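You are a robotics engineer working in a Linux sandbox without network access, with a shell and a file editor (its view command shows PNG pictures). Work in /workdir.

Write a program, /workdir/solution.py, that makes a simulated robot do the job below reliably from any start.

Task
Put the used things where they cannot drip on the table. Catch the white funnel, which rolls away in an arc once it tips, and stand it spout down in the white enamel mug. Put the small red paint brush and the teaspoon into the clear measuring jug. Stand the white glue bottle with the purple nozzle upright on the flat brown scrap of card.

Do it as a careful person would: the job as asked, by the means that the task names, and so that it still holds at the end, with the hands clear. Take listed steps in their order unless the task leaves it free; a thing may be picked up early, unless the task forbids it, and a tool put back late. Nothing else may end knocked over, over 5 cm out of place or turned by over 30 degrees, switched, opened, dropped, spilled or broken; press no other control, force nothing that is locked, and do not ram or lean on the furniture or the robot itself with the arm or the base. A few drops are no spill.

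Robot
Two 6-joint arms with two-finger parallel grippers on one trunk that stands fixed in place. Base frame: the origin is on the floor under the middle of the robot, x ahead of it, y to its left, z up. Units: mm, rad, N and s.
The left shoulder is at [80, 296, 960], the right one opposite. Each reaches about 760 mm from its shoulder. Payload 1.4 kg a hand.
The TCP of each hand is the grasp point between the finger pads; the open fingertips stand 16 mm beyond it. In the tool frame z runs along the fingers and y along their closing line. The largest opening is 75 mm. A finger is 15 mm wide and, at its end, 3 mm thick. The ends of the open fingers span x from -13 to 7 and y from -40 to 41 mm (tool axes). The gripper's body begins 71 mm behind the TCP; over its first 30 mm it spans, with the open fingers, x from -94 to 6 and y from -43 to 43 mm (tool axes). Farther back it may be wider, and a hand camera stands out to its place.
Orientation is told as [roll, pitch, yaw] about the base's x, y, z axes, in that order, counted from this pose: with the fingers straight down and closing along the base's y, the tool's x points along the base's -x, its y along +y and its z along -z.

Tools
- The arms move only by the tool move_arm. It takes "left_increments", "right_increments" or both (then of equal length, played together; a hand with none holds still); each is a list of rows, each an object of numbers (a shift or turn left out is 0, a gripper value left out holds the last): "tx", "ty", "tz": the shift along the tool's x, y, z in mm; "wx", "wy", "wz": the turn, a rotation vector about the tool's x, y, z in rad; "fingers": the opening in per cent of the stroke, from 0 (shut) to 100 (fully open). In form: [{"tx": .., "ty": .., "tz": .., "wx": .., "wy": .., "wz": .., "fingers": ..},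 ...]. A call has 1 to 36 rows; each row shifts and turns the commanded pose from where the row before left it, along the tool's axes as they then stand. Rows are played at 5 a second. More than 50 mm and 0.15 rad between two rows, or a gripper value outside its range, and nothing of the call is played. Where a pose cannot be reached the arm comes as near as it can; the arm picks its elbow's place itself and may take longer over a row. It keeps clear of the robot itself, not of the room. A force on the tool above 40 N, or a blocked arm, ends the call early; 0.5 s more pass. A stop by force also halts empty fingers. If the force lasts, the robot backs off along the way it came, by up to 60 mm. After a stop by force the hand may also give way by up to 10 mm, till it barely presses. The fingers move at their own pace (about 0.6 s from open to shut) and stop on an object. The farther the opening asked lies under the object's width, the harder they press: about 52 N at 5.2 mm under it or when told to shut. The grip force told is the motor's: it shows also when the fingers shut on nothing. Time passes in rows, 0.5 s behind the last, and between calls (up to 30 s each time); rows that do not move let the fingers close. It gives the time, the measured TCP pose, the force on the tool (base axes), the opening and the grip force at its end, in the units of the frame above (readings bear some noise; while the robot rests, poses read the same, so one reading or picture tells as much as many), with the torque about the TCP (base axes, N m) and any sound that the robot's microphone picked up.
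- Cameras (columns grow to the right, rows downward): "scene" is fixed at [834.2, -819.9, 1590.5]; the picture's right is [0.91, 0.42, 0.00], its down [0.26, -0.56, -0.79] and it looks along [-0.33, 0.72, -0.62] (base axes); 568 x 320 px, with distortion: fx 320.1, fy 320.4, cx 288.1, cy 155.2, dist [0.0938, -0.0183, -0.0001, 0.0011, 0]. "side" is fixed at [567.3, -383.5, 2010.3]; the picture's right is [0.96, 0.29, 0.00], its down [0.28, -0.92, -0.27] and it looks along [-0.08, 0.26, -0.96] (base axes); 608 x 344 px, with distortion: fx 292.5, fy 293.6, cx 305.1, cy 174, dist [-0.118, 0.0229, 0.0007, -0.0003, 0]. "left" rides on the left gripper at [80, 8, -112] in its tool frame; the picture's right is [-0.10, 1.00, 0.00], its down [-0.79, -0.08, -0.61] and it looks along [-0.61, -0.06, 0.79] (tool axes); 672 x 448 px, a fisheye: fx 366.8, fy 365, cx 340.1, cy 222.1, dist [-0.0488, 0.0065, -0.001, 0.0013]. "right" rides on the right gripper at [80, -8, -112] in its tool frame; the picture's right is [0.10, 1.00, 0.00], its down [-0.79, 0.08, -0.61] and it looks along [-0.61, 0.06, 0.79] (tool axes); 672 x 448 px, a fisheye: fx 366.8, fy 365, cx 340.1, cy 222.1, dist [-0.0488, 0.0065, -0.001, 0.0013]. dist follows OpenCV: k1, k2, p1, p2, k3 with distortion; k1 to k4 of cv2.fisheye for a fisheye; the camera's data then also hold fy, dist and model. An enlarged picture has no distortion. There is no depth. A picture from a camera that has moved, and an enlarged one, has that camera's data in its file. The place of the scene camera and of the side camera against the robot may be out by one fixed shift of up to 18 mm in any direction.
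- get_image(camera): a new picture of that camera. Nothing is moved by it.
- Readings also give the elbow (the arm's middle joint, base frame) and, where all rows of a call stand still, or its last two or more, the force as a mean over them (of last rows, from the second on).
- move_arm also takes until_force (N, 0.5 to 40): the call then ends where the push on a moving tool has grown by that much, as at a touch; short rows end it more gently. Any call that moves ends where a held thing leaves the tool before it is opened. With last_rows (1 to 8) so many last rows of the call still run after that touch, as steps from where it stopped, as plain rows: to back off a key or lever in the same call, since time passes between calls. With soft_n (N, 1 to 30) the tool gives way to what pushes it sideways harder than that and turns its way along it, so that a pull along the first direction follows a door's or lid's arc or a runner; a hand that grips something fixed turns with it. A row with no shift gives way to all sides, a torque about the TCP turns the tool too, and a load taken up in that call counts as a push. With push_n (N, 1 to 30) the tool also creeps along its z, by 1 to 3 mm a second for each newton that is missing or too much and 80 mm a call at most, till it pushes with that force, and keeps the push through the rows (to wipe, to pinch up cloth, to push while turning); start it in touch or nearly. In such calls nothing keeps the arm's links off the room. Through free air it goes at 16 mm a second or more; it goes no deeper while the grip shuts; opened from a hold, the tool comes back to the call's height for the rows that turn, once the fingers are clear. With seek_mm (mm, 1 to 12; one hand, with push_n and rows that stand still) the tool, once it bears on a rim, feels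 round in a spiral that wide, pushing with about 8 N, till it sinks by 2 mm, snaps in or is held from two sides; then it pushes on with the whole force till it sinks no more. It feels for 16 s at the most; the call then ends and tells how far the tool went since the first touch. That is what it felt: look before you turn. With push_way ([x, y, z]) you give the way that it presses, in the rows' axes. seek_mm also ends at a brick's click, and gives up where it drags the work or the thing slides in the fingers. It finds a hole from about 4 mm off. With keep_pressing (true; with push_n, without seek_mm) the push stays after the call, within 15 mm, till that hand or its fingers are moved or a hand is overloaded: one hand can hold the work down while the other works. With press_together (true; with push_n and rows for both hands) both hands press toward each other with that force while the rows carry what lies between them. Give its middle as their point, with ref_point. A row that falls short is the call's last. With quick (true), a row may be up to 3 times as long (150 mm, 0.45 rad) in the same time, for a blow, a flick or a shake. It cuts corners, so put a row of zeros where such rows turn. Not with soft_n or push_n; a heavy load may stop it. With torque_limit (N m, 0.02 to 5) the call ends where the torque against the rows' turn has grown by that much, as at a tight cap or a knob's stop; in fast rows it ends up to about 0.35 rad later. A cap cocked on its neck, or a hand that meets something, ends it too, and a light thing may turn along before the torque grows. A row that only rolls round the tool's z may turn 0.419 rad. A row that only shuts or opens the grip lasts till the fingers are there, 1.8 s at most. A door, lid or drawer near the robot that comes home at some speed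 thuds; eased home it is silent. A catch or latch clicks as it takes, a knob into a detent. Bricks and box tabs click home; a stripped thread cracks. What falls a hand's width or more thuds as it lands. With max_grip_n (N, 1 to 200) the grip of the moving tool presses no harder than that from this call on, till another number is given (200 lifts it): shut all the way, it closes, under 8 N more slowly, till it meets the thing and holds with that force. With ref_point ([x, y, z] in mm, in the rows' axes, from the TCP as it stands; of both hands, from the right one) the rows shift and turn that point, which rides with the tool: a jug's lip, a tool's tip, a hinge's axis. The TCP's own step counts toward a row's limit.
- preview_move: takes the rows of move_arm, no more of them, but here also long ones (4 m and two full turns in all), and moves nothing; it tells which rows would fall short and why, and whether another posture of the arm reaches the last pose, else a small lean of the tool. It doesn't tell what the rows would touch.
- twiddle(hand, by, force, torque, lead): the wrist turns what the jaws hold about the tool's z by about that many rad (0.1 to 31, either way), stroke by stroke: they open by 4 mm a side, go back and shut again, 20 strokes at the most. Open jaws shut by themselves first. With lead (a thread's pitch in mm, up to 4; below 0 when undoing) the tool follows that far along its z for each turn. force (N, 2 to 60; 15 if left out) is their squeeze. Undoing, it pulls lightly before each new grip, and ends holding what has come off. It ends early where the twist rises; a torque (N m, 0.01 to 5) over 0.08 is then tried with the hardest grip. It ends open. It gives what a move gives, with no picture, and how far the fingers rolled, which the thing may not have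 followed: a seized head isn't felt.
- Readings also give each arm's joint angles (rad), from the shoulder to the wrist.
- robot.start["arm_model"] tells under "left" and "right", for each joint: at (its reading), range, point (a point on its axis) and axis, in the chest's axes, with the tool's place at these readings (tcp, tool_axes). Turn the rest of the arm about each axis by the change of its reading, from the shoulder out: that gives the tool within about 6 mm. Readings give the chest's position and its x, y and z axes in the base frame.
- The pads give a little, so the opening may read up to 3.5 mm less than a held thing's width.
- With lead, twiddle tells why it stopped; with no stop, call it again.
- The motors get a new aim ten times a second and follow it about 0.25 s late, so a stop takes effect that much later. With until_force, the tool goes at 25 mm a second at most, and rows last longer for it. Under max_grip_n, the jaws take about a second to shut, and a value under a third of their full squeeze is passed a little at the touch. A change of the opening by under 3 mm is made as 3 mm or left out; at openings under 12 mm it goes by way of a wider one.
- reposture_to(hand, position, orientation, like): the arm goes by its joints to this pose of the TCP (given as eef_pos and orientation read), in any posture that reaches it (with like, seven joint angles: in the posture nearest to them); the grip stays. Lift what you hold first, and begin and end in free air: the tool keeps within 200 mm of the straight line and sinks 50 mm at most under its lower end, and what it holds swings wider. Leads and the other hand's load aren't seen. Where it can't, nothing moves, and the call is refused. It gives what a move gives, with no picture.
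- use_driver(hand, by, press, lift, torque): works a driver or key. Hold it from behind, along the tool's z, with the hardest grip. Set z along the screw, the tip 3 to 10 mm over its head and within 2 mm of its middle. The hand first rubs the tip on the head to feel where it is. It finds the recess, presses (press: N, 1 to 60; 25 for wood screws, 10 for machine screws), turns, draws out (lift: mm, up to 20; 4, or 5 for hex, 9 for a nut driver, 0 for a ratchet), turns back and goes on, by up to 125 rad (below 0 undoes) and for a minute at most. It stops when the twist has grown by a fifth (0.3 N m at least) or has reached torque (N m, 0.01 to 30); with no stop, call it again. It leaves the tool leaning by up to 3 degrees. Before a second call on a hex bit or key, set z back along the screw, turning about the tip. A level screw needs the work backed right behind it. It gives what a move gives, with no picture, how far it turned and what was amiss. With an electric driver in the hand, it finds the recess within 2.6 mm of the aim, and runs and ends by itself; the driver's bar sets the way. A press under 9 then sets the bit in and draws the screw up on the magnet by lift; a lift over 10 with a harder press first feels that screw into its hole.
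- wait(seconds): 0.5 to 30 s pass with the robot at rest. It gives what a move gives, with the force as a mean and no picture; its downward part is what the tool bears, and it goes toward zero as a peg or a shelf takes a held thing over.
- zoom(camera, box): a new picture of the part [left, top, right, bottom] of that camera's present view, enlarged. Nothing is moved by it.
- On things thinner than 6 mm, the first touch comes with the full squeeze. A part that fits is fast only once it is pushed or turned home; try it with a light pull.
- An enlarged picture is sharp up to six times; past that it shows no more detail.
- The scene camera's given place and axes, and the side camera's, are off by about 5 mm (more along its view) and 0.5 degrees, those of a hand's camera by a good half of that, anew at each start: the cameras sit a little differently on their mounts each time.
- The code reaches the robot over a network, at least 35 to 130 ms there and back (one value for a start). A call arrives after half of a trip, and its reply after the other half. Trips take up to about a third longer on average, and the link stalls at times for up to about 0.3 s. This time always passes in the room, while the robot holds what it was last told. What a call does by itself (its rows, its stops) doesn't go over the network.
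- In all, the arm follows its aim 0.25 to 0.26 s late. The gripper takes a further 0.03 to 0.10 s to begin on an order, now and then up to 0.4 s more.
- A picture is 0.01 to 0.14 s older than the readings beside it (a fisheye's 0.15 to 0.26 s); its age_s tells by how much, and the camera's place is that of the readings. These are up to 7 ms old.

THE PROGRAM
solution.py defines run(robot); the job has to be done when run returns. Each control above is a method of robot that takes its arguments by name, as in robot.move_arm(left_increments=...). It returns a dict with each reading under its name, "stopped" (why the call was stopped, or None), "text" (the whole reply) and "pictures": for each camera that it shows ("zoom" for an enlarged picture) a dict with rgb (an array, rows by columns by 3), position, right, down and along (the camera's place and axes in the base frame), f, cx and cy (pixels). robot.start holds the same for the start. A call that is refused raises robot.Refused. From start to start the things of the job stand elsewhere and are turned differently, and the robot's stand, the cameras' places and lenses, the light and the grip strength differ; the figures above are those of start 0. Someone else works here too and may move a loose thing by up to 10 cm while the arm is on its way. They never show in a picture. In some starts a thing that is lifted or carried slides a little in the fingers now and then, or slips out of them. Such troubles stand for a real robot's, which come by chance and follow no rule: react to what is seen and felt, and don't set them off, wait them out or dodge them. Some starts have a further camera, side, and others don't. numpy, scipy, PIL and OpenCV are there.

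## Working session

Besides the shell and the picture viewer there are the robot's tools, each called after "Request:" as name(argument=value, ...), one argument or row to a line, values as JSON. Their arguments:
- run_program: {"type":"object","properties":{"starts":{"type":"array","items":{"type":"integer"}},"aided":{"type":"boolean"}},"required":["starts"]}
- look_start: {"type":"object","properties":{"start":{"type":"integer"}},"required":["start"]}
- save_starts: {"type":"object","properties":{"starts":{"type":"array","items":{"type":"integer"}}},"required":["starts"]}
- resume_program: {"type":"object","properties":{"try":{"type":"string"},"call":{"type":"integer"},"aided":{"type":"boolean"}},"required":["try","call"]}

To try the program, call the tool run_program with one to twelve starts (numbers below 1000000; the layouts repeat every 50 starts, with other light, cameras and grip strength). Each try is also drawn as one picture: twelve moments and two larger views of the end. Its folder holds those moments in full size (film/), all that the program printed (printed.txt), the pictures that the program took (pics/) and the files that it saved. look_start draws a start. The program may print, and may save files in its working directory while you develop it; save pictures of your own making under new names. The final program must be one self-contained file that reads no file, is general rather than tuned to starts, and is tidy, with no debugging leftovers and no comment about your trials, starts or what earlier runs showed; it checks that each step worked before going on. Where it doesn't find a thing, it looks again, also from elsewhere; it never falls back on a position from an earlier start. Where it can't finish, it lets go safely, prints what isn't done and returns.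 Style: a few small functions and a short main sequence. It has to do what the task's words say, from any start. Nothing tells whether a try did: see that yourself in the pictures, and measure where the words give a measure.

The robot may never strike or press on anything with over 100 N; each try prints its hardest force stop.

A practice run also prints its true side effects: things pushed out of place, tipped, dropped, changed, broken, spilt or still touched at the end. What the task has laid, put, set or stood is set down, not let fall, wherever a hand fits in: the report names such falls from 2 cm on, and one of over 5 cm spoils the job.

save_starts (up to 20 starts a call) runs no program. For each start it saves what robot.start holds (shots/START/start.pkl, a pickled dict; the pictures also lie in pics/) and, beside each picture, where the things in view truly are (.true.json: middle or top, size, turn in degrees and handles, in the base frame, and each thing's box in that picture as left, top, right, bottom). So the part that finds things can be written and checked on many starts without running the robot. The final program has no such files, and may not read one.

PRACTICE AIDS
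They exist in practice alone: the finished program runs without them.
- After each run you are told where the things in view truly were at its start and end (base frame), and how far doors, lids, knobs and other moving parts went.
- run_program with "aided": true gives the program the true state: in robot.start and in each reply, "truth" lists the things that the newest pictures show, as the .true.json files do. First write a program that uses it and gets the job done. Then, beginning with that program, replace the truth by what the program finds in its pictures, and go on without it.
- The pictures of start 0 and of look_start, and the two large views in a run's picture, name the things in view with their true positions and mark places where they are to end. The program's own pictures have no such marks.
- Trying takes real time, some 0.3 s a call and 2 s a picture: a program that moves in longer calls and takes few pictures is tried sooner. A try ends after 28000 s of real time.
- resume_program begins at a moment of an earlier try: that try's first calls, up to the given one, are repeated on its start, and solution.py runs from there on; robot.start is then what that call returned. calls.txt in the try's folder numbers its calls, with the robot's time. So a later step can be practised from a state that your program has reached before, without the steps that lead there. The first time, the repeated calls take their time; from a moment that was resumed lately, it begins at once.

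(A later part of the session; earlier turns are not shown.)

```bash
cd /workdir; cat > dev/sheet.py <<'E'
import pickle, sys, numpy as np, cv2
cam=sys.argv[1]; ss=[int(x) for x in sys.argv[2].split(',')]
ims=[]
for s in ss:
    d=pickle.load(open(f'shots/{s}/start.pkl','rb'))
    im=cv2.resize(d['pictures'][cam]['rgb'],(600,340)).copy()
    cv2.putText(im,str(s),(5,20),0,0.7,(255,255,0),2)
    ims.append(im)
while len(ims)%3: ims.append(ims[0]*0)
g=np.vstack([np.hstack(ims[i:i+3]) for i in range(0,len(ims),3)])
cv2.imwrite(sys.argv[3],g[...,::-1])
E
python3 dev/sheet.py scene 1,2,3,4,5,6,7,8,9,10,11,12 /tmp/a.png;  python3 dev/sheet.py side 1,2,3,4,5,6,7,8,9,10,11,12 /tmp/b.png
python3 - <<'E'
import pickle,numpy as np
for s in range(0,50,1):
    d=pickle.load(open(f'shots/{s}/start.pkl','rb'))
    print(s,*[(p['position'].round().astype(int).tolist(),p['along'].round(2).tolist(),p['f'],p['rgb'].shape[:2]) for c,p in d['pictures'].items() if c in('scene','side')], d['pictures']['left']['f'])
E
```

```text
0 ([834, -820, 1590], [-0.33, 0.72, -0.62], 320.1, (320, 568)) ([567, -384, 2010], [-0.08, 0.26, -0.96], 292.5, (344, 608)) 366.8
1 ([931, -523, 1762], [-0.43, 0.48, -0.76], 314.5, (320, 568)) ([388, -176, 2005], [0.12, 0.15, -0.98], 356.5, (344, 608)) 366.8
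2 ([1007, 433, 1792], [-0.5, -0.43, -0.75], 369.9, (320, 568)) ([657, -234, 1980], [-0.11, 0.26, -0.96], 292.2, (344, 608)) 366.8
3 ([397, -770, 1714], [0.08, 0.69, -0.72], 262.5, (320, 568)) ([617, -304, 2008], [-0.14, 0.28, -0.95], 284.2, (344, 608)) 366.8
4 ([697, 729, 1583], [-0.25, -0.77, -0.58], 282.8, (320, 568)) ([588, 12, 2055], [-0.09, -0.07, -0.99], 329.7, (344, 608)) 366.8
5 ([814, -776, 1701], [-0.36, 0.64, -0.68], 307.5, (320, 568)) ([359, -369, 2046], [0.06, 0.25, -0.97], 314.5, (344, 608)) 366.8
6 ([855, -587, 1844], [-0.36, 0.5, -0.79], 306.5, (320, 568)) ([291, -333, 2004], [0.22, 0.31, -0.93], 342.8, (344, 608)) 366.8
7 ([931, -499, 1792], [-0.44, 0.43, -0.79], 315.1, (320, 568)) ([265, -90, 2016], [0.22, 0.06, -0.97], 380.5, (344, 608)) 366.8
8 ([840, -714, 1673], [-0.41, 0.61, -0.68], 311.8, (320, 568)) ([403, -414, 2009], [0.02, 0.32, -0.95], 297.1, (344, 608)) 366.8
9 ([928, -479, 1786], [-0.5, 0.41, -0.77], 364.6, (320, 568)) ([325, -228, 1980], [0.13, 0.17, -0.98], 292.4, (344, 608)) 366.8
10 ([1148, -604, 1627], [-0.65, 0.46, -0.6], 383.1, (320, 568)) ([466, -51, 2068], [0.03, -0.03, -1.0], 416.2, (344, 608)) 366.8
11 ([92, -626, 1662], [0.47, 0.57, -0.67], 334.2, (320, 568)) ([612, -8, 2024], [-0.12, -0.06, -0.99], 391.4, (344, 608)) 366.8
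12 ([383, 931, 1577], [0.05, -0.85, -0.53], 321.0, (320, 568)) ([457, -24, 2077], [-0.04, 0.09, -0.99], 261.0, (344, 608)) 366.8
13 ([606, 752, 1666], [-0.13, -0.79, -0.6], 356.2, (320, 568)) ([616, -278, 2010], [-0.08, 0.23, -0.97], 314.0, (344, 608)) 366.8
14 ([943, 237, 1877], [-0.45, -0.28, -0.85], 358.7, (320, 568)) ([209, -196, 2001], [0.33, 0.16, -0.93], 355.9, (344, 608)) 366.8
15 ([847, 563, 1756], [-0.38, -0.57, -0.73], 341.4, (320, 568)) ([433, -424, 1996], [0.09, 0.36, -0.93], 287.2, (344, 608)) 366.8
16 ([445, -723, 1566], [0.08, 0.8, -0.59], 302.5, (320, 568)) ([684, -229, 1950], [-0.19, 0.28, -0.94], 324.8, (344, 608)) 366.8
17 ([980, 260, 1833], [-0.5, -0.3, -0.81], 393.3, (320, 568)) ([412, 310, 1977], [0.06, -0.34, -0.94], 299.6, (344, 608)) 366.8
18 ([993, -804, 1917], [-0.39, 0.62, -0.69], 434.5, (320, 568)) ([373, -234, 1991], [0.19, 0.29, -0.94], 308.7, (344, 608)) 366.8
19 ([307, -643, 1810], [0.22, 0.54, -0.81], 287.7, (320, 568)) ([543, 69, 2051], [-0.03, -0.07, -1.0], 336.9, (344, 608)) 366.8
20 ([678, 783, 1547], [-0.23, -0.8, -0.55], 311.3, (320, 568)) ([531, -244, 1981], [-0.05, 0.28, -0.96], 300.4, (344, 608)) 366.8
21 ([831, -732, 1694], [-0.31, 0.65, -0.69], 306.0, (320, 568)) ([881, -140, 1982], [-0.35, 0.12, -0.93], 374.5, (344, 608)) 366.8
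22 ([901, -650, 1714], [-0.37, 0.57, -0.74], 283.7, (320, 568)) ([492, -299, 2023], [0.07, 0.3, -0.95], 324.1, (344, 608)) 366.8
23 ([858, -725, 1652], [-0.37, 0.65, -0.67], 307.0, (320, 568)) ([242, -210, 1994], [0.26, 0.2, -0.94], 332.9, (344, 608)) 366.8
24 ([596, 731, 1600], [-0.19, -0.78, -0.59], 287.4, (320, 568)) ([333, -284, 1990], [0.14, 0.26, -0.96], 290.6, (344, 608)) 366.8
25 ([955, 285, 1839], [-0.54, -0.24, -0.81], 349.9, (320, 568)) ([142, -33, 1970], [0.34, 0.1, -0.93], 416.2, (344, 608)) 366.8
26 ([675, 775, 2097], [-0.19, -0.58, -0.79], 435.0, (320, 568)) ([478, -311, 1961], [-0.02, 0.34, -0.94], 335.1, (344, 608)) 366.8
27 ([812, -955, 1639], [-0.3, 0.73, -0.62], 327.7, (320, 568)) ([618, -435, 2066], [-0.1, 0.29, -0.95], 297.3, (344, 608)) 366.8
28 ([95, -769, 1761], [0.42, 0.54, -0.73], 311.2, (320, 568)) ([548, -490, 2048], [-0.04, 0.31, -0.95], 314.6, (344, 608)) 366.8
29 ([1178, -54, 1843], [-0.62, 0.06, -0.78], 399.7, (320, 568)) ([304, -250, 2028], [0.26, 0.27, -0.93], 357.8, (344, 608)) 366.8
30 ([79, 477, 1810], [0.37, -0.49, -0.79], 270.9, (320, 568)) ([564, 91, 2010], [-0.1, -0.11, -0.99], 406.6, (344, 608)) 366.8
31 ([486, -897, 1689], [0.11, 0.73, -0.68], 287.2, (320, 568)) ([366, -246, 2085], [0.18, 0.15, -0.97], 356.1, (344, 608)) 366.8
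32 ([59, 487, 1781], [0.45, -0.5, -0.74], 295.0, (320, 568)) ([481, -153, 1996], [-0.02, 0.17, -0.99], 301.8, (344, 608)) 366.8
33 ([676, -696, 1795], [-0.22, 0.58, -0.78], 278.6, (320, 568)) ([187, -192, 2027], [0.28, 0.16, -0.95], 356.3, (344, 608)) 366.8
34 ([532, -814, 1564], [-0.08, 0.79, -0.61], 288.2, (320, 568)) ([395, -296, 1975], [0.07, 0.31, -0.95], 290.7, (344, 608)) 366.8
35 ([602, 618, 1745], [-0.13, -0.68, -0.72], 313.0, (320, 568)) ([549, -316, 2009], [-0.06, 0.24, -0.97], 306.2, (344, 608)) 366.8
36 ([420, -598, 1824], [0.12, 0.58, -0.8], 276.5, (320, 568)) ([372, 278, 1994], [0.14, -0.3, -0.94], 267.8, (344, 608)) 366.8
37 ([862, -712, 1629], [-0.38, 0.64, -0.67], 298.4, (320, 568)) ([523, -178, 2018], [-0.02, 0.14, -0.99], 281.4, (344, 608)) 366.8
38 ([862, -949, 1731], [-0.31, 0.77, -0.56], 435.0, (320, 568)) ([520, -214, 1976], [-0.06, 0.27, -0.96], 327.5, (344, 608)) 366.8
39 ([110, -779, 2157], [0.27, 0.49, -0.83], 435.0, (320, 568)) ([612, -420, 2008], [-0.09, 0.32, -0.94], 305.1, (344, 608)) 366.8
40 ([1203, -316, 1642], [-0.76, 0.2, -0.61], 426.1, (320, 568)) ([368, -453, 1980], [0.11, 0.34, -0.93], 305.9, (344, 608)) 366.8
41 ([1003, -402, 1820], [-0.46, 0.35, -0.82], 289.8, (320, 568)) ([287, -37, 2015], [0.28, 0.04, -0.96], 422.8, (344, 608)) 366.8
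42 ([622, 707, 1801], [-0.12, -0.73, -0.68], 352.7, (320, 568)) ([598, 24, 2125], [-0.07, -0.13, -0.99], 394.6, (344, 608)) 366.8
43 ([818, -482, 1852], [-0.31, 0.42, -0.85], 275.7, (320, 568)) ([157, -287, 2301], [0.29, 0.19, -0.94], 422.8, (344, 608)) 366.8
44 ([695, 594, 1678], [-0.26, -0.7, -0.66], 280.0, (320, 568)) ([195, -299, 1987], [0.33, 0.2, -0.92], 342.3, (344, 608)) 366.8
45 ([794, -559, 1764], [-0.33, 0.56, -0.76], 295.4, (320, 568)) ([173, -220, 1989], [0.33, 0.27, -0.91], 351.1, (344, 608)) 366.8
46 ([288, 793, 1617], [0.2, -0.78, -0.6], 293.5, (320, 568)) ([605, -291, 1999], [-0.13, 0.28, -0.95], 309.9, (344, 608)) 366.8
47 ([1161, -334, 2174], [-0.46, 0.25, -0.85], 435.0, (320, 568)) ([352, -201, 2042], [0.2, 0.2, -0.96], 308.9, (344, 608)) 366.8
48 ([826, 559, 1686], [-0.38, -0.62, -0.68], 328.5, (320, 568)) ([523, -162, 2000], [-0.03, 0.12, -0.99], 299.9, (344, 608)) 366.8
49 ([887, 556, 1730], [-0.38, -0.62, -0.68], 339.5, (320, 568)) ([215, -290, 2008], [0.33, 0.19, -0.92], 387.5, (344, 608)) 366.8
```

View /tmp/a.png

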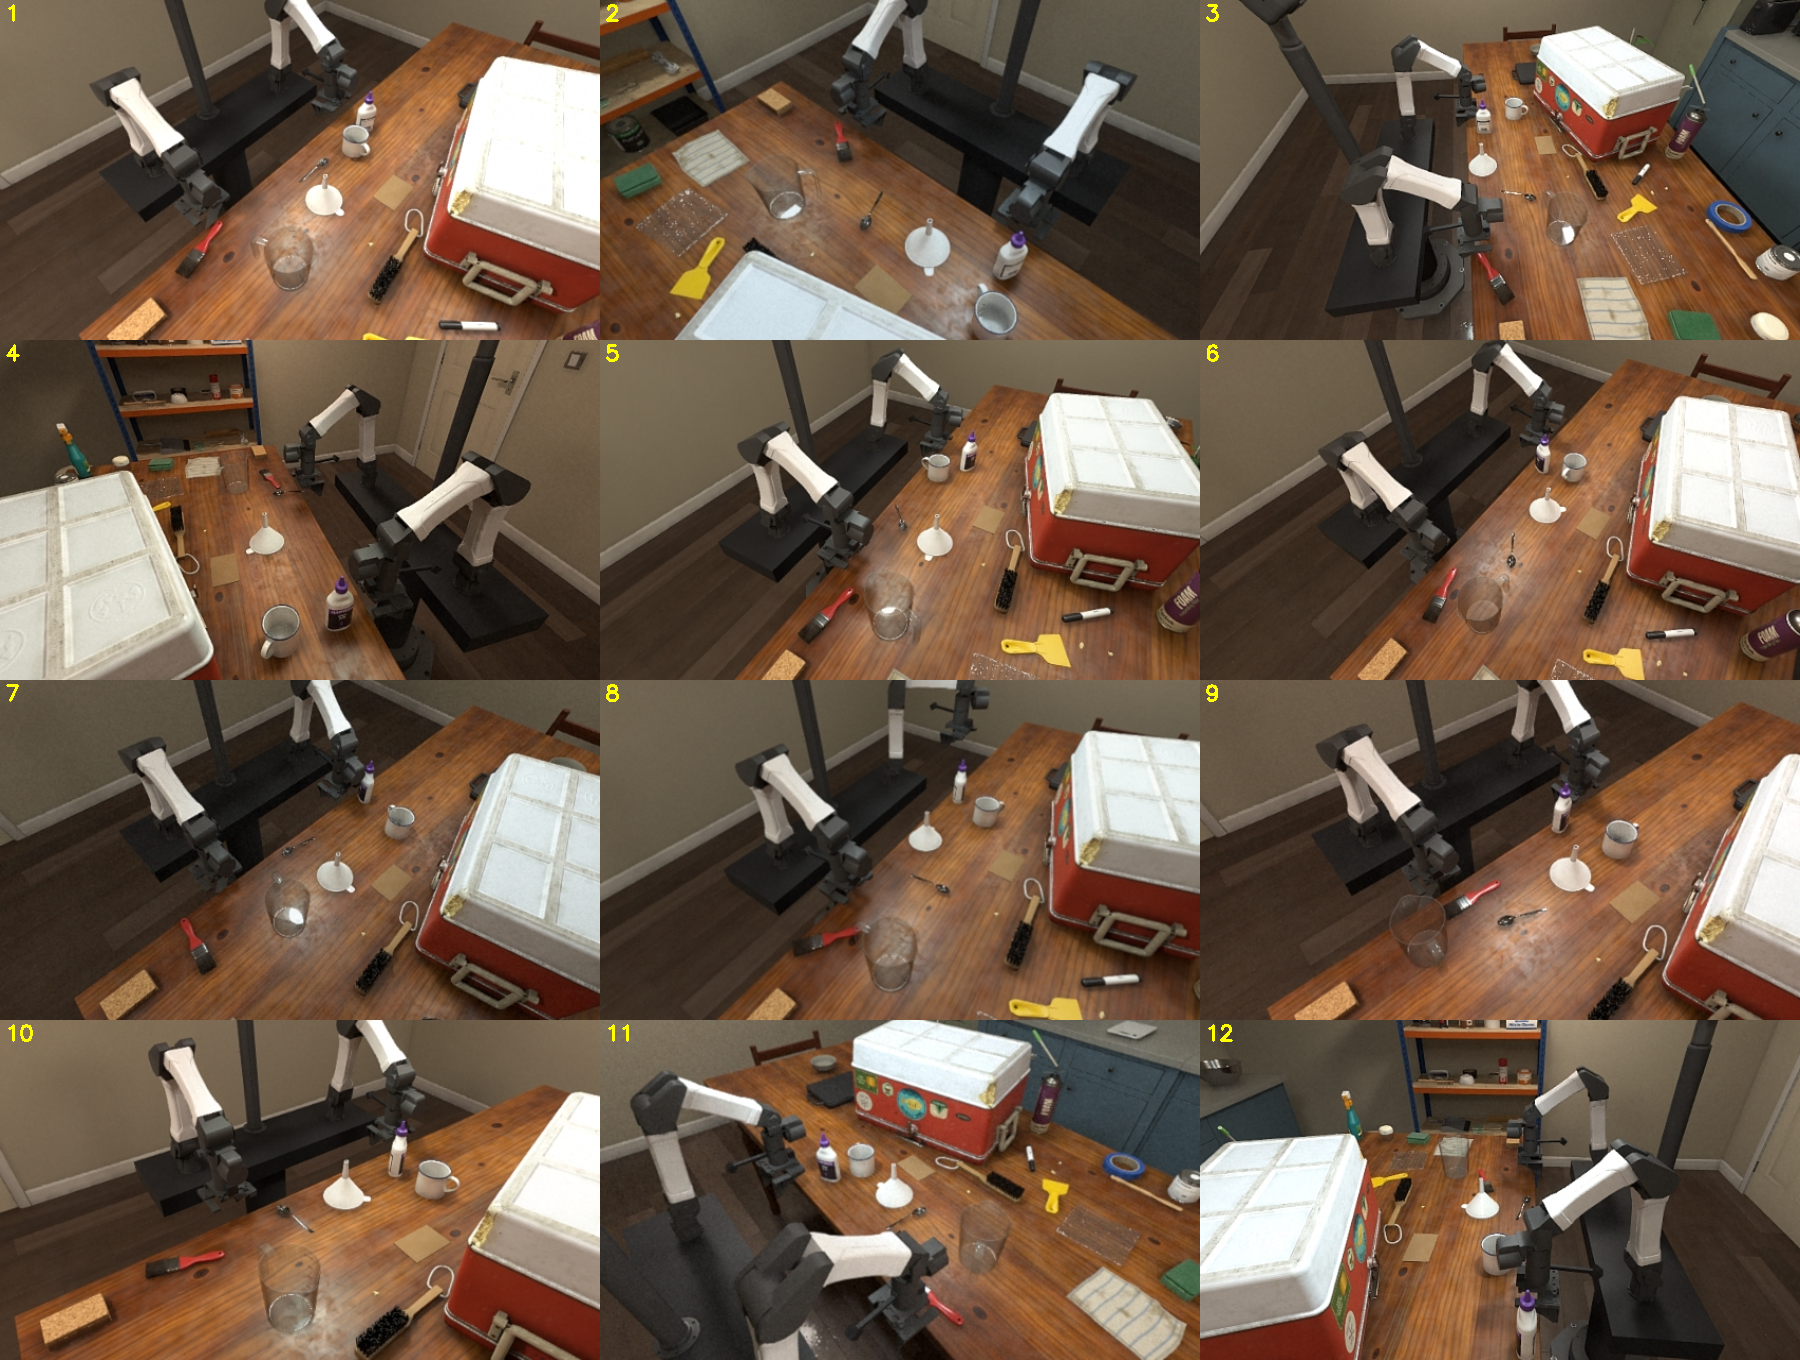

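View /tmp/b.png

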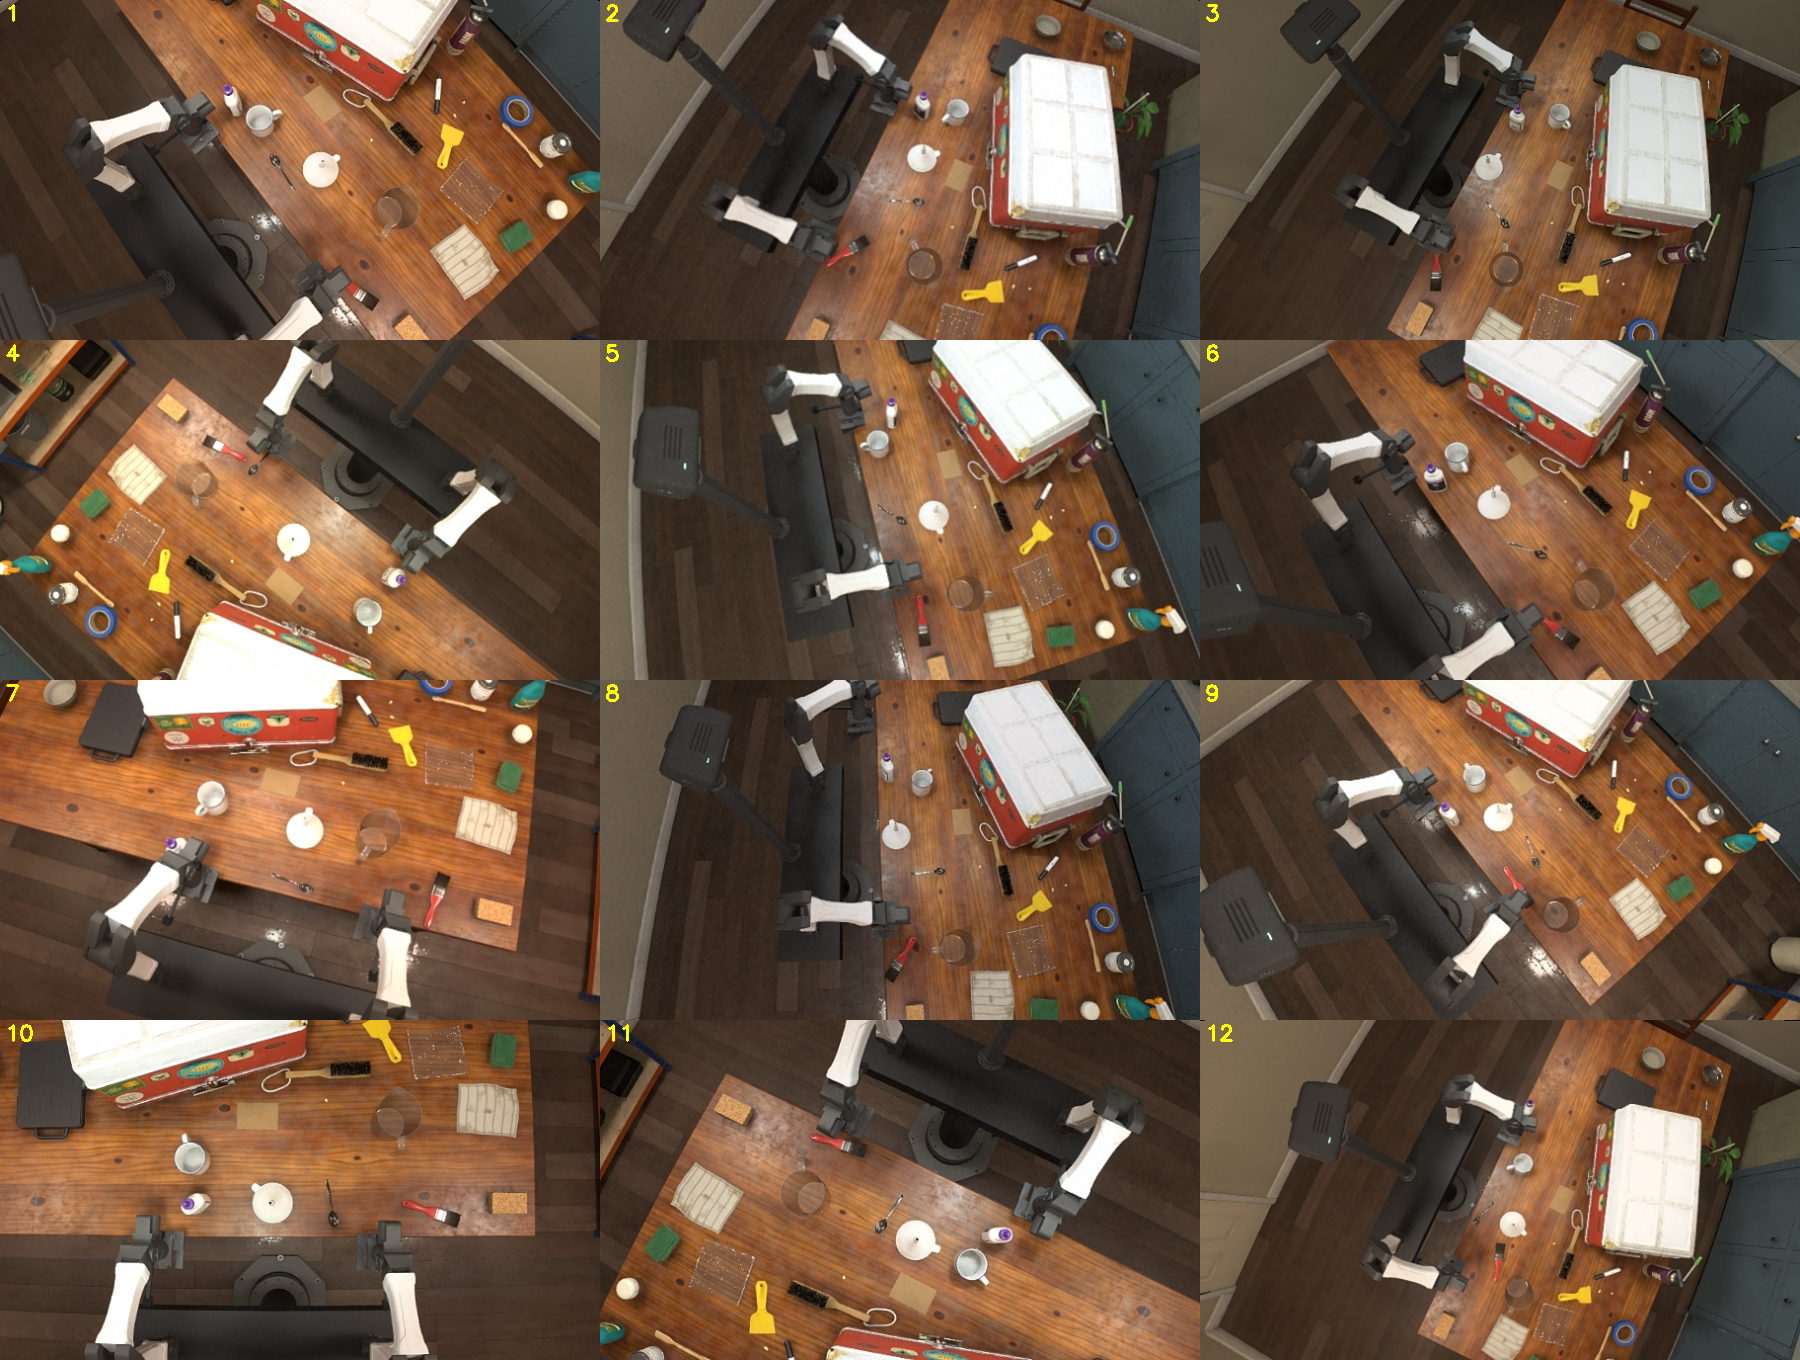

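```bash
cd /workdir; cat > solution.py <<'E'
import numpy as np, pickle, os, sys
def run(robot):
    print(os.getcwd(), os.path.exists('/workdir/dev'), [a for a in dir(robot) if not a.startswith('_')])
    s=robot.start
    print(s.keys())
    def show(r): print({k:v for k,v in r.items() if k not in('pictures','text','truth','arm_model')}, list(r.get('pictures',{})))
    r=robot.move_arm(left_increments=[dict(tz=-40)]*4, right_increments=[dict(tz=-40)]*4); show(r); print(r['text'])
    r=robot.move_arm(left_increments=[dict(tz=0)]*2); show(r)
    r=robot.move_arm(left_increments=[dict(tz=0)]*2); show(r)
    r=robot.wait(seconds=5); show(r)
    for cam in('scene','side'):
        r=robot.get_image(camera=cam); show(r)
        for t in r['truth']['things'] if isinstance(r['truth'],dict) and 'things' in r['truth'] else []:
            print(t)
        print(r['truth'])
    B={'scene':[(290,145,335,200),(325,105,370,145),(200,215,260,285),(265,200,345,290),(235,150,280,195),(290,70,335,120),(335,150,390,190)],
       'side':[(305,160,360,205),(335,92,385,132),(255,228,315,288),(310,235,370,295),(262,158,312,202),(300,55,350,97),(345,140,400,185)]}
    for cam in B:
        for b in B[cam]:
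            r=robot.zoom(camera=cam,box=list(b))
            p=r['pictures']['zoom']
            print({a:(b.shape if a=='rgb' else b) for a,b in p.items()}, r.get('t'))
    print(r['text'])
    print(robot.preview_move(left_increments=[dict(tx=-400)])['text'])
E
```

```text
(no output)
```

Request:
run_program(
  starts=[0],
  aided=true,
)

```text
start 0: the program ran to its end; ended at 12 s after 21 calls; force stops 0; side effects: none; picture: runs/005_start0/film.png
truly, at the start (base frame, mm): funnel middle [595.0, -95.0, 942.0], turned -54.0 degrees; enamel mug middle [624.0, 219.0, 920.0], turned 32.0 degrees; paint brush middle [488.0, -423.0, 887.0], turned 99.0 degrees; measuring jug middle [689.0, -387.0, 952.0], turned -26.0 degrees; teaspoon middle [414.0, -131.0, 887.0], turned 118.0 degrees; glue bottle middle [436.0, 322.0, 967.0], turned -177.0 degrees; scrap card middle [729.0, 40.0, 881.0], turned -90.0 degrees; sanding block middle [480.0, -700.0, 895.0], turned -90.0 degrees
truly, at the end (base frame, mm): funnel middle [595.0, -95.0, 942.0], turned -54.0 degrees; enamel mug middle [624.0, 219.0, 920.0], turned 32.0 degrees; paint brush middle [488.0, -423.0, 887.0], turned 99.0 degrees; measuring jug middle [689.0, -387.0, 952.0], turned -26.0 degrees; teaspoon middle [414.0, -131.0, 887.0], turned 118.0 degrees; glue bottle middle [436.0, 322.0, 967.0], turned -177.0 degrees; scrap card middle [729.0, 40.0, 881.0], turned -90.0 degrees
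 'right': array([0.9087, 0.4174, 0.    ]), 'down': array([ 0.2571, -0.5597, -0.7878]), 'along': array([-0.3288,  0.7159, -0.6159]), 'f': 2061.6, 'cx': 127.5, 'cy': 544.7, 'age_s': 0.07, 'rgb': (319, 568, 3)} None
{'position': array([ 834.2, -819.9, 1590.5]), 'right': array([0.9087, 0.4174, 0.    ]), 'down': array([ 0.2571, -0.5597, -0.7878]), 'along': array([-0.3288,  0.7159, -0.6159]), 'f': 2563.2, 'cx': -307.0, 'cy': 41.7, 'age_s': 0.077, 'rgb': (319, 568, 3)} None
{'position': array([ 567.3, -383.5, 2010.3]), 'right': array([0.9581, 0.2865, 0.    ]), 'down': array([ 0.2759, -0.9228, -0.269 ]), 'along': array([-0.0771,  0.2578, -0.9631]), 'f': 2245.8, 'cx': 92.1, 'cy': 107.4, 'age_s': 0.079, 'rgb': (346, 608, 3)} None
{'position': array([ 567.3, -383.5, 2010.3]), 'right': array([0.9581, 0.2865, 0.    ]), 'down': array([ 0.2759, -0.9228, -0.269 ]), 'along': array([-0.0771,  0.2578, -0.9631]), 'f': 2450.4, 'cx': -162.9, 'cy': 697.4, 'age_s': 0.085, 'rgb': (346, 608, 3)} None
{'position': array([ 567.3, -383.5, 2010.3]), 'right': array([0.9581, 0.2865, 0.    ]), 'down': array([ 0.2759, -0.9228, -0.269 ]), 'along': array([-0.0771,  0.2578, -0.9631]), 'f': 1632.3, 'cx': 418.5, 'cy': -301.6, 'age_s': 0.102, 'rgb': (346, 608, 3)} None
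{'position': array([ 567.3, -383.5, 2010.3]), 'right': array([0.9581, 0.2865, 0.    ]), 'down': array([ 0.2759, -0.9228, -0.269 ]), 'along': array([-0.0771,  0.2578, -0.9631]), 'f': 1615.2, 'cx': 106.5, 'cy': -337.4, 'age_s': 0.108, 'rgb': (346, 608, 3)} None
{'position': array([ 567.3, -383.5, 2010.3]), 'right': array([0.9581, 0.2865, 0.    ]), 'down': array([ 0.2759, -0.9228, -0.269 ]), 'along': array([-0.0771,  0.2578, -0.9631]), 'f': 2298.6, 'cx': 446.5, 'cy': 125.4, 'age_s': 0.125, 'rgb': (346, 608, 3)} None
{'position': array([ 567.3, -383.5, 2010.3]), 'right': array([0.9581, 0.2865, 0.    ]), 'down': array([ 0.2759, -0.9228, -0.269 ]), 'along': array([-0.0771,  0.2578, -0.9631]), 'f': 2298.6, 'cx': 143.7, 'cy': 954.0, 'age_s': 0.122, 'rgb': (346, 608, 3)} None
{'position': array([ 567.3, -383.5, 2010.3]), 'right': array([0.9581, 0.2865, 0.    ]), 'down': array([ 0.2759, -0.9228, -0.269 ]), 'along': array([-0.0771,  0.2578, -0.9631]), 'f': 2222.6, 'cx': -214.2, 'cy': 261.3, 'age_s': 0.062, 'rgb': (346, 608, 3)} None
7.60 times; it has an f, cx and cy of its own
left hand would fall short: row 1 (row 1: joint 4 at its end (1 is at the shoulder); short by 380.0 mm and 0.0 rad; no clear posture reaches the last pose from here)
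```

Request:
save_starts(
  starts=[50,51,52,103,254,1005,20006,300007,777708,999999],
)

```text
shots/50: start.pkl, pics/000_scene.true.json, pics/000_right.true.json, pics/000_left.true.json, pics/000_side.true.json
shots/51: start.pkl, pics/000_scene.true.json, pics/000_right.true.json, pics/000_left.true.json, pics/000_side.true.json
shots/52: start.pkl, pics/000_scene.true.json, pics/000_right.true.json, pics/000_left.true.json, pics/000_side.true.json
shots/103: start.pkl, pics/000_scene.true.json, pics/000_right.true.json, pics/000_left.true.json, pics/000_side.true.json
shots/254: start.pkl, pics/000_scene.true.json, pics/000_right.true.json, pics/000_left.true.json, pics/000_side.true.json
shots/1005: start.pkl, pics/000_scene.true.json, pics/000_right.true.json, pics/000_left.true.json, pics/000_side.true.json
shots/20006: start.pkl, pics/000_scene.true.json, pics/000_right.true.json, pics/000_left.true.json, pics/000_side.true.json
shots/300007: start.pkl, pics/000_scene.true.json, pics/000_right.true.json, pics/000_left.true.json, pics/000_side.true.json
shots/777708: start.pkl, pics/000_scene.true.json, pics/000_right.true.json, pics/000_left.true.json, pics/000_side.true.json
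shots/999999: start.pkl, pics/000_scene.true.json, pics/000_right.true.json, pics/000_left.true.json, pics/000_side.true.json
```

```bash
cd /workdir; ls runs/005_start0 runs/005_start0/*/; cut -c1-900 runs/005_start0/printed.txt | head -42; cat runs/005_start0/calls.txt | cut -c1-200 | head; python3 - <<'E'
import cv2,glob,numpy as np
fs=sorted(glob.glob('/workdir/runs/005_start0/pics/*zoom*.png'))
ims=[cv2.resize(cv2.imread(f),(600,340)) for f in fs]
while len(ims)%3: ims.append(ims[0]*0)
cv2.imwrite('/tmp/a.png',np.vstack([np.hstack(ims[i:i+3]) for i in range(0,len(ims),3)]))
E
```

```text
runs/005_start0:
calls.txt
film
film.png
pics
printed.txt
solution.py

runs/005_start0/film/:
00_0s.png
01_0s.png
02_9s.png
03_9s.png
04_9s.png
05_9s.png
06_9s.png
07_9s.png
08_9s.png
09_9s.png
10_12s.png
11_12s.png

runs/005_start0/pics/:
000_left.json
000_left.png
000_right.json
000_right.png
000_scene.json
000_scene.png
000_side.json
000_side.png
006_scene.json
006_scene.png
007_side.json
007_side.png
008_zoom.json
008_zoom.png
009_zoom.json
009_zoom.png
010_zoom.json
010_zoom.png
011_zoom.json
011_zoom.png
012_zoom.json
012_zoom.png
013_zoom.json
013_zoom.png
014_zoom.json
014_zoom.png
015_zoom.json
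015_zoom.png
016_zoom.json
016_zoom.png
017_zoom.json
017_zoom.png
018_zoom.json
018_zoom.png
019_zoom.json
019_zoom.png
020_zoom.json
020_zoom.png
021_zoom.json
021_zoom.png
/workdir/runs/005_start0 True ['Refused', 'start']
dict_keys(['stopped', 'text', 't', 'left_eef_pos', 'left_orientation', 'left_force', 'left_ft_torque', 'left_grip_width', 'left_grasp_force', 'left_joint angles', 'left_elbow', 'right_eef_pos', 'right_orientation', 'right_force', 'right_ft_torque', 'right_grip_width', 'right_grasp_force', 'right_joint angles', 'right_elbow', 'chest position', 'chest axes', 'truth', 'pictures', 'arm_model'])
{'stopped': None, 't': 1.4, 'left_eef_pos': [297.5, 246.8, 1033.3], 'left_orientation': [0.005, -0.004, 0.002], 'left_force': [-1.5, 1.1, -2.3], 'left_ft_torque': [-0.03, -0.05, 0.02], 'left_grip_width': 75.0, 'left_grasp_force': 0.0, 'left_joint angles': [0.188, 0.072, 0.0, 1.539, 1.529, 1.576, 0.192], 'left_elbow': [98.0, 292.9, 1223.2], 'left hand out of reach, approached as far as the arm can': 'row 4 (row 4: joint 4 at its end (1 is at the shoulder); short by 12.0 mm and 0.0 rad)', 'right_eef_pos': [303.4, -302.1, 1033.4], 'right_orientation': [0.009, -0.002, -0.002], 'right_force': [-3.5, 0.3, -4.1], 'right_ft_torque': [0.0, -0.03, -0.02], 'right_grip_width': 75.0, 'right_grasp_force': 0.1, 'right_joint angles': [-0.012, 0.075, 0.0, 1.534, 1.531, 1.562, -0.01], 'right_elbow': [100.2, -299.9, 1223.0], 'right hand out of reach, approached as far as the arm can': 'row 4 (row 4: joint 
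t: 1.4
left_eef_pos: [297.5, 246.8, 1033.3]
left_orientation: [0.005, -0.004, 0.002]
left_force: [-1.5, 1.1, -2.3]
left_ft_torque: [-0.03, -0.05, 0.02]
left_grip_width: 75.0
left_grasp_force: 0.0
left_joint angles: [0.188, 0.072, 0.0, 1.539, 1.529, 1.576, 0.192]
left_elbow: [98.0, 292.9, 1223.2]
left hand out of reach, approached as far as the arm can: row 4 (row 4: joint 4 at its end (1 is at the shoulder); short by 12.0 mm and 0.0 rad)
right_eef_pos: [303.4, -302.1, 1033.4]
right_orientation: [0.009, -0.002, -0.002]
right_force: [-3.5, 0.3, -4.1]
right_ft_torque: [0.0, -0.03, -0.02]
right_grip_width: 75.0
right_grasp_force: 0.1
right_joint angles: [-0.012, 0.075, 0.0, 1.534, 1.531, 1.562, -0.01]
right_elbow: [100.2, -299.9, 1223.0]
right hand out of reach, approached as far as the arm can: row 4 (row 4: joint 4 at its end (1 is at the shoulder); short by 11.0 mm and 0.0 rad)
left joints allow a turn about the tool's z of: [2.269, -1.745]
right joints allow a turn about the tool's z of: [2.094, -2.094]
chest position: [-0.0, 0.0, 960.0]
chest axes: [[1.0, 0.0, 0.0], [0.0, 1.0, 0.0], [0.0, 0.0, 1.0]]
{'stopped': None, 't': 2.4, 'left_eef_pos': [297.5, 246.8, 1033.3], 'left_orientation': [0.005, -0.004, 0.002], 'left_force': [-1.1, 0.4, -1.7], 'left_mean force': [-0.91, 0.35, -1.09], 'left_ft_torque': [0.0, -0.04, 0.03], 'left_grip_width': 75.0, 'left_grasp_force': 0.2, 'left_joint angles': [0.188, 0.072, 0.0, 1.539, 1.529, 1.576, 0.19], 'left_elbow': [98.0, 292.9, 1223.2], 'right_eef_pos': [303.5, -302.0, 1033.4], 'right_orientation': [0.009, -0.002, -0.002], 'right_force': [-3.3, 0.0, -2.1], 'right_mean force': [-2.49, 0.53, -2.5], 'right_ft_torque': [-0.01, -0.03, -0.02], 'right_grip_width': 75.0, 'right_grasp_force': 0.0, 'right_joint angles': [-0.012, 0.075, 0.0, 1.534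, 1.531, 1.562, -0.01], 'right_elbow': [100.2, -299.9, 1223.0], "left joints allow a turn about the tool's z of": [2.269, -1.745], 'chest position': [-0.0, 0.0, 960.0], 'chest axes': [[1.0, 0.0, 0.0], [0.0, 1.0, 0.0
{'stopped': None, 't': 3.5, 'left_eef_pos': [297.6, 246.8, 1033.3], 'left_orientation': [0.005, -0.004, 0.002], 'left_force': [-1.4, 0.0, -1.4], 'left_mean force': [-1.11, 0.02, -1.21], 'left_ft_torque': [0.01, -0.05, 0.0], 'left_grip_width': 75.0, 'left_grasp_force': 0.0, 'left_joint angles': [0.188, 0.072, 0.0, 1.539, 1.529, 1.576, 0.19], 'left_elbow': [98.0, 292.9, 1223.2], 'right_eef_pos': [303.5, -302.0, 1033.5], 'right_orientation': [0.009, -0.002, -0.002], 'right_force': [-2.5, 0.0, -1.6], 'right_mean force': [-2.83, 0.17, -2.38], 'right_ft_torque': [0.01, -0.04, -0.04], 'right_grip_width': 75.0, 'right_grasp_force': 0.0, 'right_joint angles': [-0.012, 0.075, 0.0, 1.534, 1.531, 1.562, -0.01], 'right_elbow': [100.2, -299.9, 1223.0], "left joints allow a turn about the tool's z of": [2.269, -1.745], 'chest position': [-0.0, 0.0, 960.0], 'chest axes': [[1.0, 0.0, 0.0], [0.0, 1.0, 0.0
{'stopped': None, 't': 9.1, 'left_eef_pos': [297.6, 246.8, 1033.4], 'left_orientation': [0.005, -0.005, 0.002], 'left_force': [-1.6, -0.2, -1.6], 'left_mean force': [-1.09, 0.38, -1.28], 'left_ft_torque': [0.01, -0.05, -0.01], 'left_grip_width': 75.0, 'left_grasp_force': 0.0, 'left_joint angles': [0.188, 0.072, 0.0, 1.538, 1.529, 1.576, 0.19], 'left_elbow': [98.0, 292.9, 1223.2], 'right_eef_pos': [303.7, -302.0, 1033.7], 'right_orientation': [0.007, -0.003, -0.002], 'right_force': [-2.7, 0.6, -2.5], 'right_mean force': [-2.45, 0.42, -2.42], 'right_ft_torque': [0.02, -0.04, -0.02], 'right_grip_width': 75.0, 'right_grasp_force': 0.1, 'right_joint angles': [-0.012, 0.075, 0.0, 1.532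, 1.531, 1.562, -0.01], 'right_elbow': [100.2, -299.9, 1223.0], 'chest position': [-0.0, 0.0, 960.0], 'chest axes': [[1.0, 0.0, 0.0], [0.0, 1.0, 0.0], [0.0, 0.0, 1.0]]} []
{'stopped': None, 'taken': ''} ['scene']
[{'name': 'funnel', 'centre': [595.0, -95.0, 942.0], 'size': [135.0, 115.0, 125.0], 'yaw': -54.0, 'tilt': 0, 'foot_top_z': [880.0, 1005.0]}, {'name': 'enamel mug', 'centre': [624.0, 219.0, 920.0], 'size': [118.0, 86.0, 80.0], 'yaw': 32.0, 'tilt': 0, 'foot_top_z': [880.0, 960.0], 'handles': [[672.0, 249.0, 931.0]]}, {'name': 'paint brush', 'centre': [488.0, -423.0, 887.0], 'size': [176.0, 41.0, 13.0], 'yaw': 99.0, 'tilt': 0, 'foot_top_z': [880.0, 893.0], 'handles': [[496.0, -474.0, 886.0]]}, {'name': 'measuring jug', 'centre': [689.0, -387.0, 952.0], 'size': [173.0, 120.0, 145.0], 'yaw': -26.0, 'tilt': 0, 'foot_top_z': [880.0, 1025.0], 'handles': [[761.0, -423.0, 960.0]]}, {'name': 'teaspoon', 'centre': [414.0, -131.0, 887.0], 'size': [140.0, 29.0, 14.0], 'yaw': 118.0, 'tilt': 0, 'foot_top_z': [880.0, 894.0], 'handles': [[423.0, -148.0, 887.0]]}, {'name': 'glue bottle', 'centre': [436.0, 
{'stopped': None, 'taken': ''} ['side']
[{'name': 'funnel', 'centre': [595.0, -95.0, 942.0], 'size': [135.0, 115.0, 125.0], 'yaw': -54.0, 'tilt': 0, 'foot_top_z': [880.0, 1005.0]}, {'name': 'enamel mug', 'centre': [624.0, 219.0, 920.0], 'size': [118.0, 86.0, 80.0], 'yaw': 32.0, 'tilt': 0, 'foot_top_z': [880.0, 960.0], 'handles': [[672.0, 249.0, 931.0]]}, {'name': 'paint brush', 'centre': [488.0, -423.0, 887.0], 'size': [176.0, 41.0, 13.0], 'yaw': 99.0, 'tilt': 0, 'foot_top_z': [880.0, 893.0], 'handles': [[496.0, -474.0, 886.0]]}, {'name': 'measuring jug', 'centre': [689.0, -387.0, 952.0], 'size': [173.0, 120.0, 145.0], 'yaw': -26.0, 'tilt': 0, 'foot_top_z': [880.0, 1025.0], 'handles':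 [[761.0, -423.0, 960.0]]}, {'name': 'teaspoon', 'centre': [414.0, -131.0, 887.0], 'size': [140.0, 29.0, 14.0], 'yaw': 118.0, 'tilt': 0, 'foot_top_z': [880.0, 894.0], 'handles': [[423.0, -148.0, 887.0]]}, {'name': 'glue bottle', 'centre': [436.0, 
{'position': array([ 834.2, -819.9, 1590.5]), 'right': array([0.9087, 0.4174, 0.    ]), 'down': array([ 0.2571, -0.5597, -0.7878]), 'along': array([-0.3288,  0.7159, -0.6159]), 'f': 1862.4, 'cx': 142.4, 'cy': 59.2, 'age_s': 0.094, 'rgb': (319, 568, 3)} None
{'position': array([ 834.2, -819.9, 1590.5]), 'right': array([0.9087, 0.4174, 0.    ]), 'down': array([ 0.2571, -0.5597, -0.7878]), 'along': array([-0.3288,  0.7159, -0.6159]), 'f': 2563.2, 'cx': -188.8, 'cy': 399.9, 'age_s': 0.101, 'rgb': (319, 568, 3)} None
{'position': array([ 834.2, -819.9, 1590.5]), 'right': array([0.9087, 0.4174, 0.    ]), 'down': array([ 0.2571, -0.5597, -0.7878]), 'along': array([-0.3288,  0.7159, -0.6159]), 'f': 1488.6, 'cx': 551.5, 'cy': -275.2, 'age_s': 0.117, 'rgb': (319, 568, 3)} None
{'position': array([ 834.2, -819.9, 1590.5]), 'right': array([0.9087, 0.4174, 0.    ]), 'down': array([ 0.2571, -0.5597, -0.7878]), 'along': array([-0.3288,  0.7159, -0.6159]), 'f': 1159.5, 'cx': 223.3, 'cy': -161.2, 'age_s': 0.124, 'rgb': (319, 568, 3)} None
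{'position': array([ 834.2, -819.9, 1590.5]), 'right': array([0.9087, 0.4174, 0.    ]), 'down': array([ 0.2571, -0.5597, -0.7878]), 'along': array([-0.3288,  0.7159, -0.6159]), 'f': 2274.8, 'cx': 500.8, 'cy': 37.0, 'age_s': 0.064, 'rgb': (319, 568, 3)} None
{'position': array([ 834.2, -819.9, 1590.5]), 'right': array([0.9087, 0.4174, 0.    ]), 'down': array([ 0.2571, -0.5597, -0.7878]), 'along': array([-0.3288,  0.7159, -0.6159]), 'f': 2061.6, 'cx': 127.5, 'cy': 544.7, 'age_s': 0.07, 'rgb': (319, 568, 3)} None
{'position': array([ 834.2, -819.9, 1590.5]), 'right': array([0.9087, 0.4174, 0.    ]), 'down': array([ 0.2571, -0.5597, -0.7878]), 'along': array([-0.3288,  0.7159, -0.6159]), 'f': 2563.2, 'cx': -307.0, 'cy': 41.7, 'age_s': 0.077, 'rgb': (319, 568, 3)} None
{'position': array([ 567.3, -383.5, 2010.3]), 'right': array([0.9581, 0.2865, 0.    ]), 'down': array([ 0.2759, -0.9228, -0.269 ]), 'along': array([-0.0771,  0.2578, -0.9631]), 'f': 2245.8, 'cx': 92.1, 'cy': 107.4, 'age_s': 0.079, 'rgb': (346, 608, 3)} None
{'position': array([ 567.3, -383.5, 2010.3]), 'right': array([0.9581, 0.2865, 0.    ]), 'down': array([ 0.2759, -0.9228, -0.269 ]), 'along': array([-0.0771,  0.2578, -0.9631]), 'f': 2450.4, 'cx': -162.9, 'cy': 697.4, 'age_s': 0.085, 'rgb': (346, 608, 3)} None
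1 1.4 s move_arm
2 2.4 s move_arm
3 3.5 s move_arm
4 9.1 s wait
5 9.2 s get_image
6 9.4 s get_image
7 9.6 s zoom
8 9.7 s zoom
9 9.8 s zoom
10 10.0 s zoom
```

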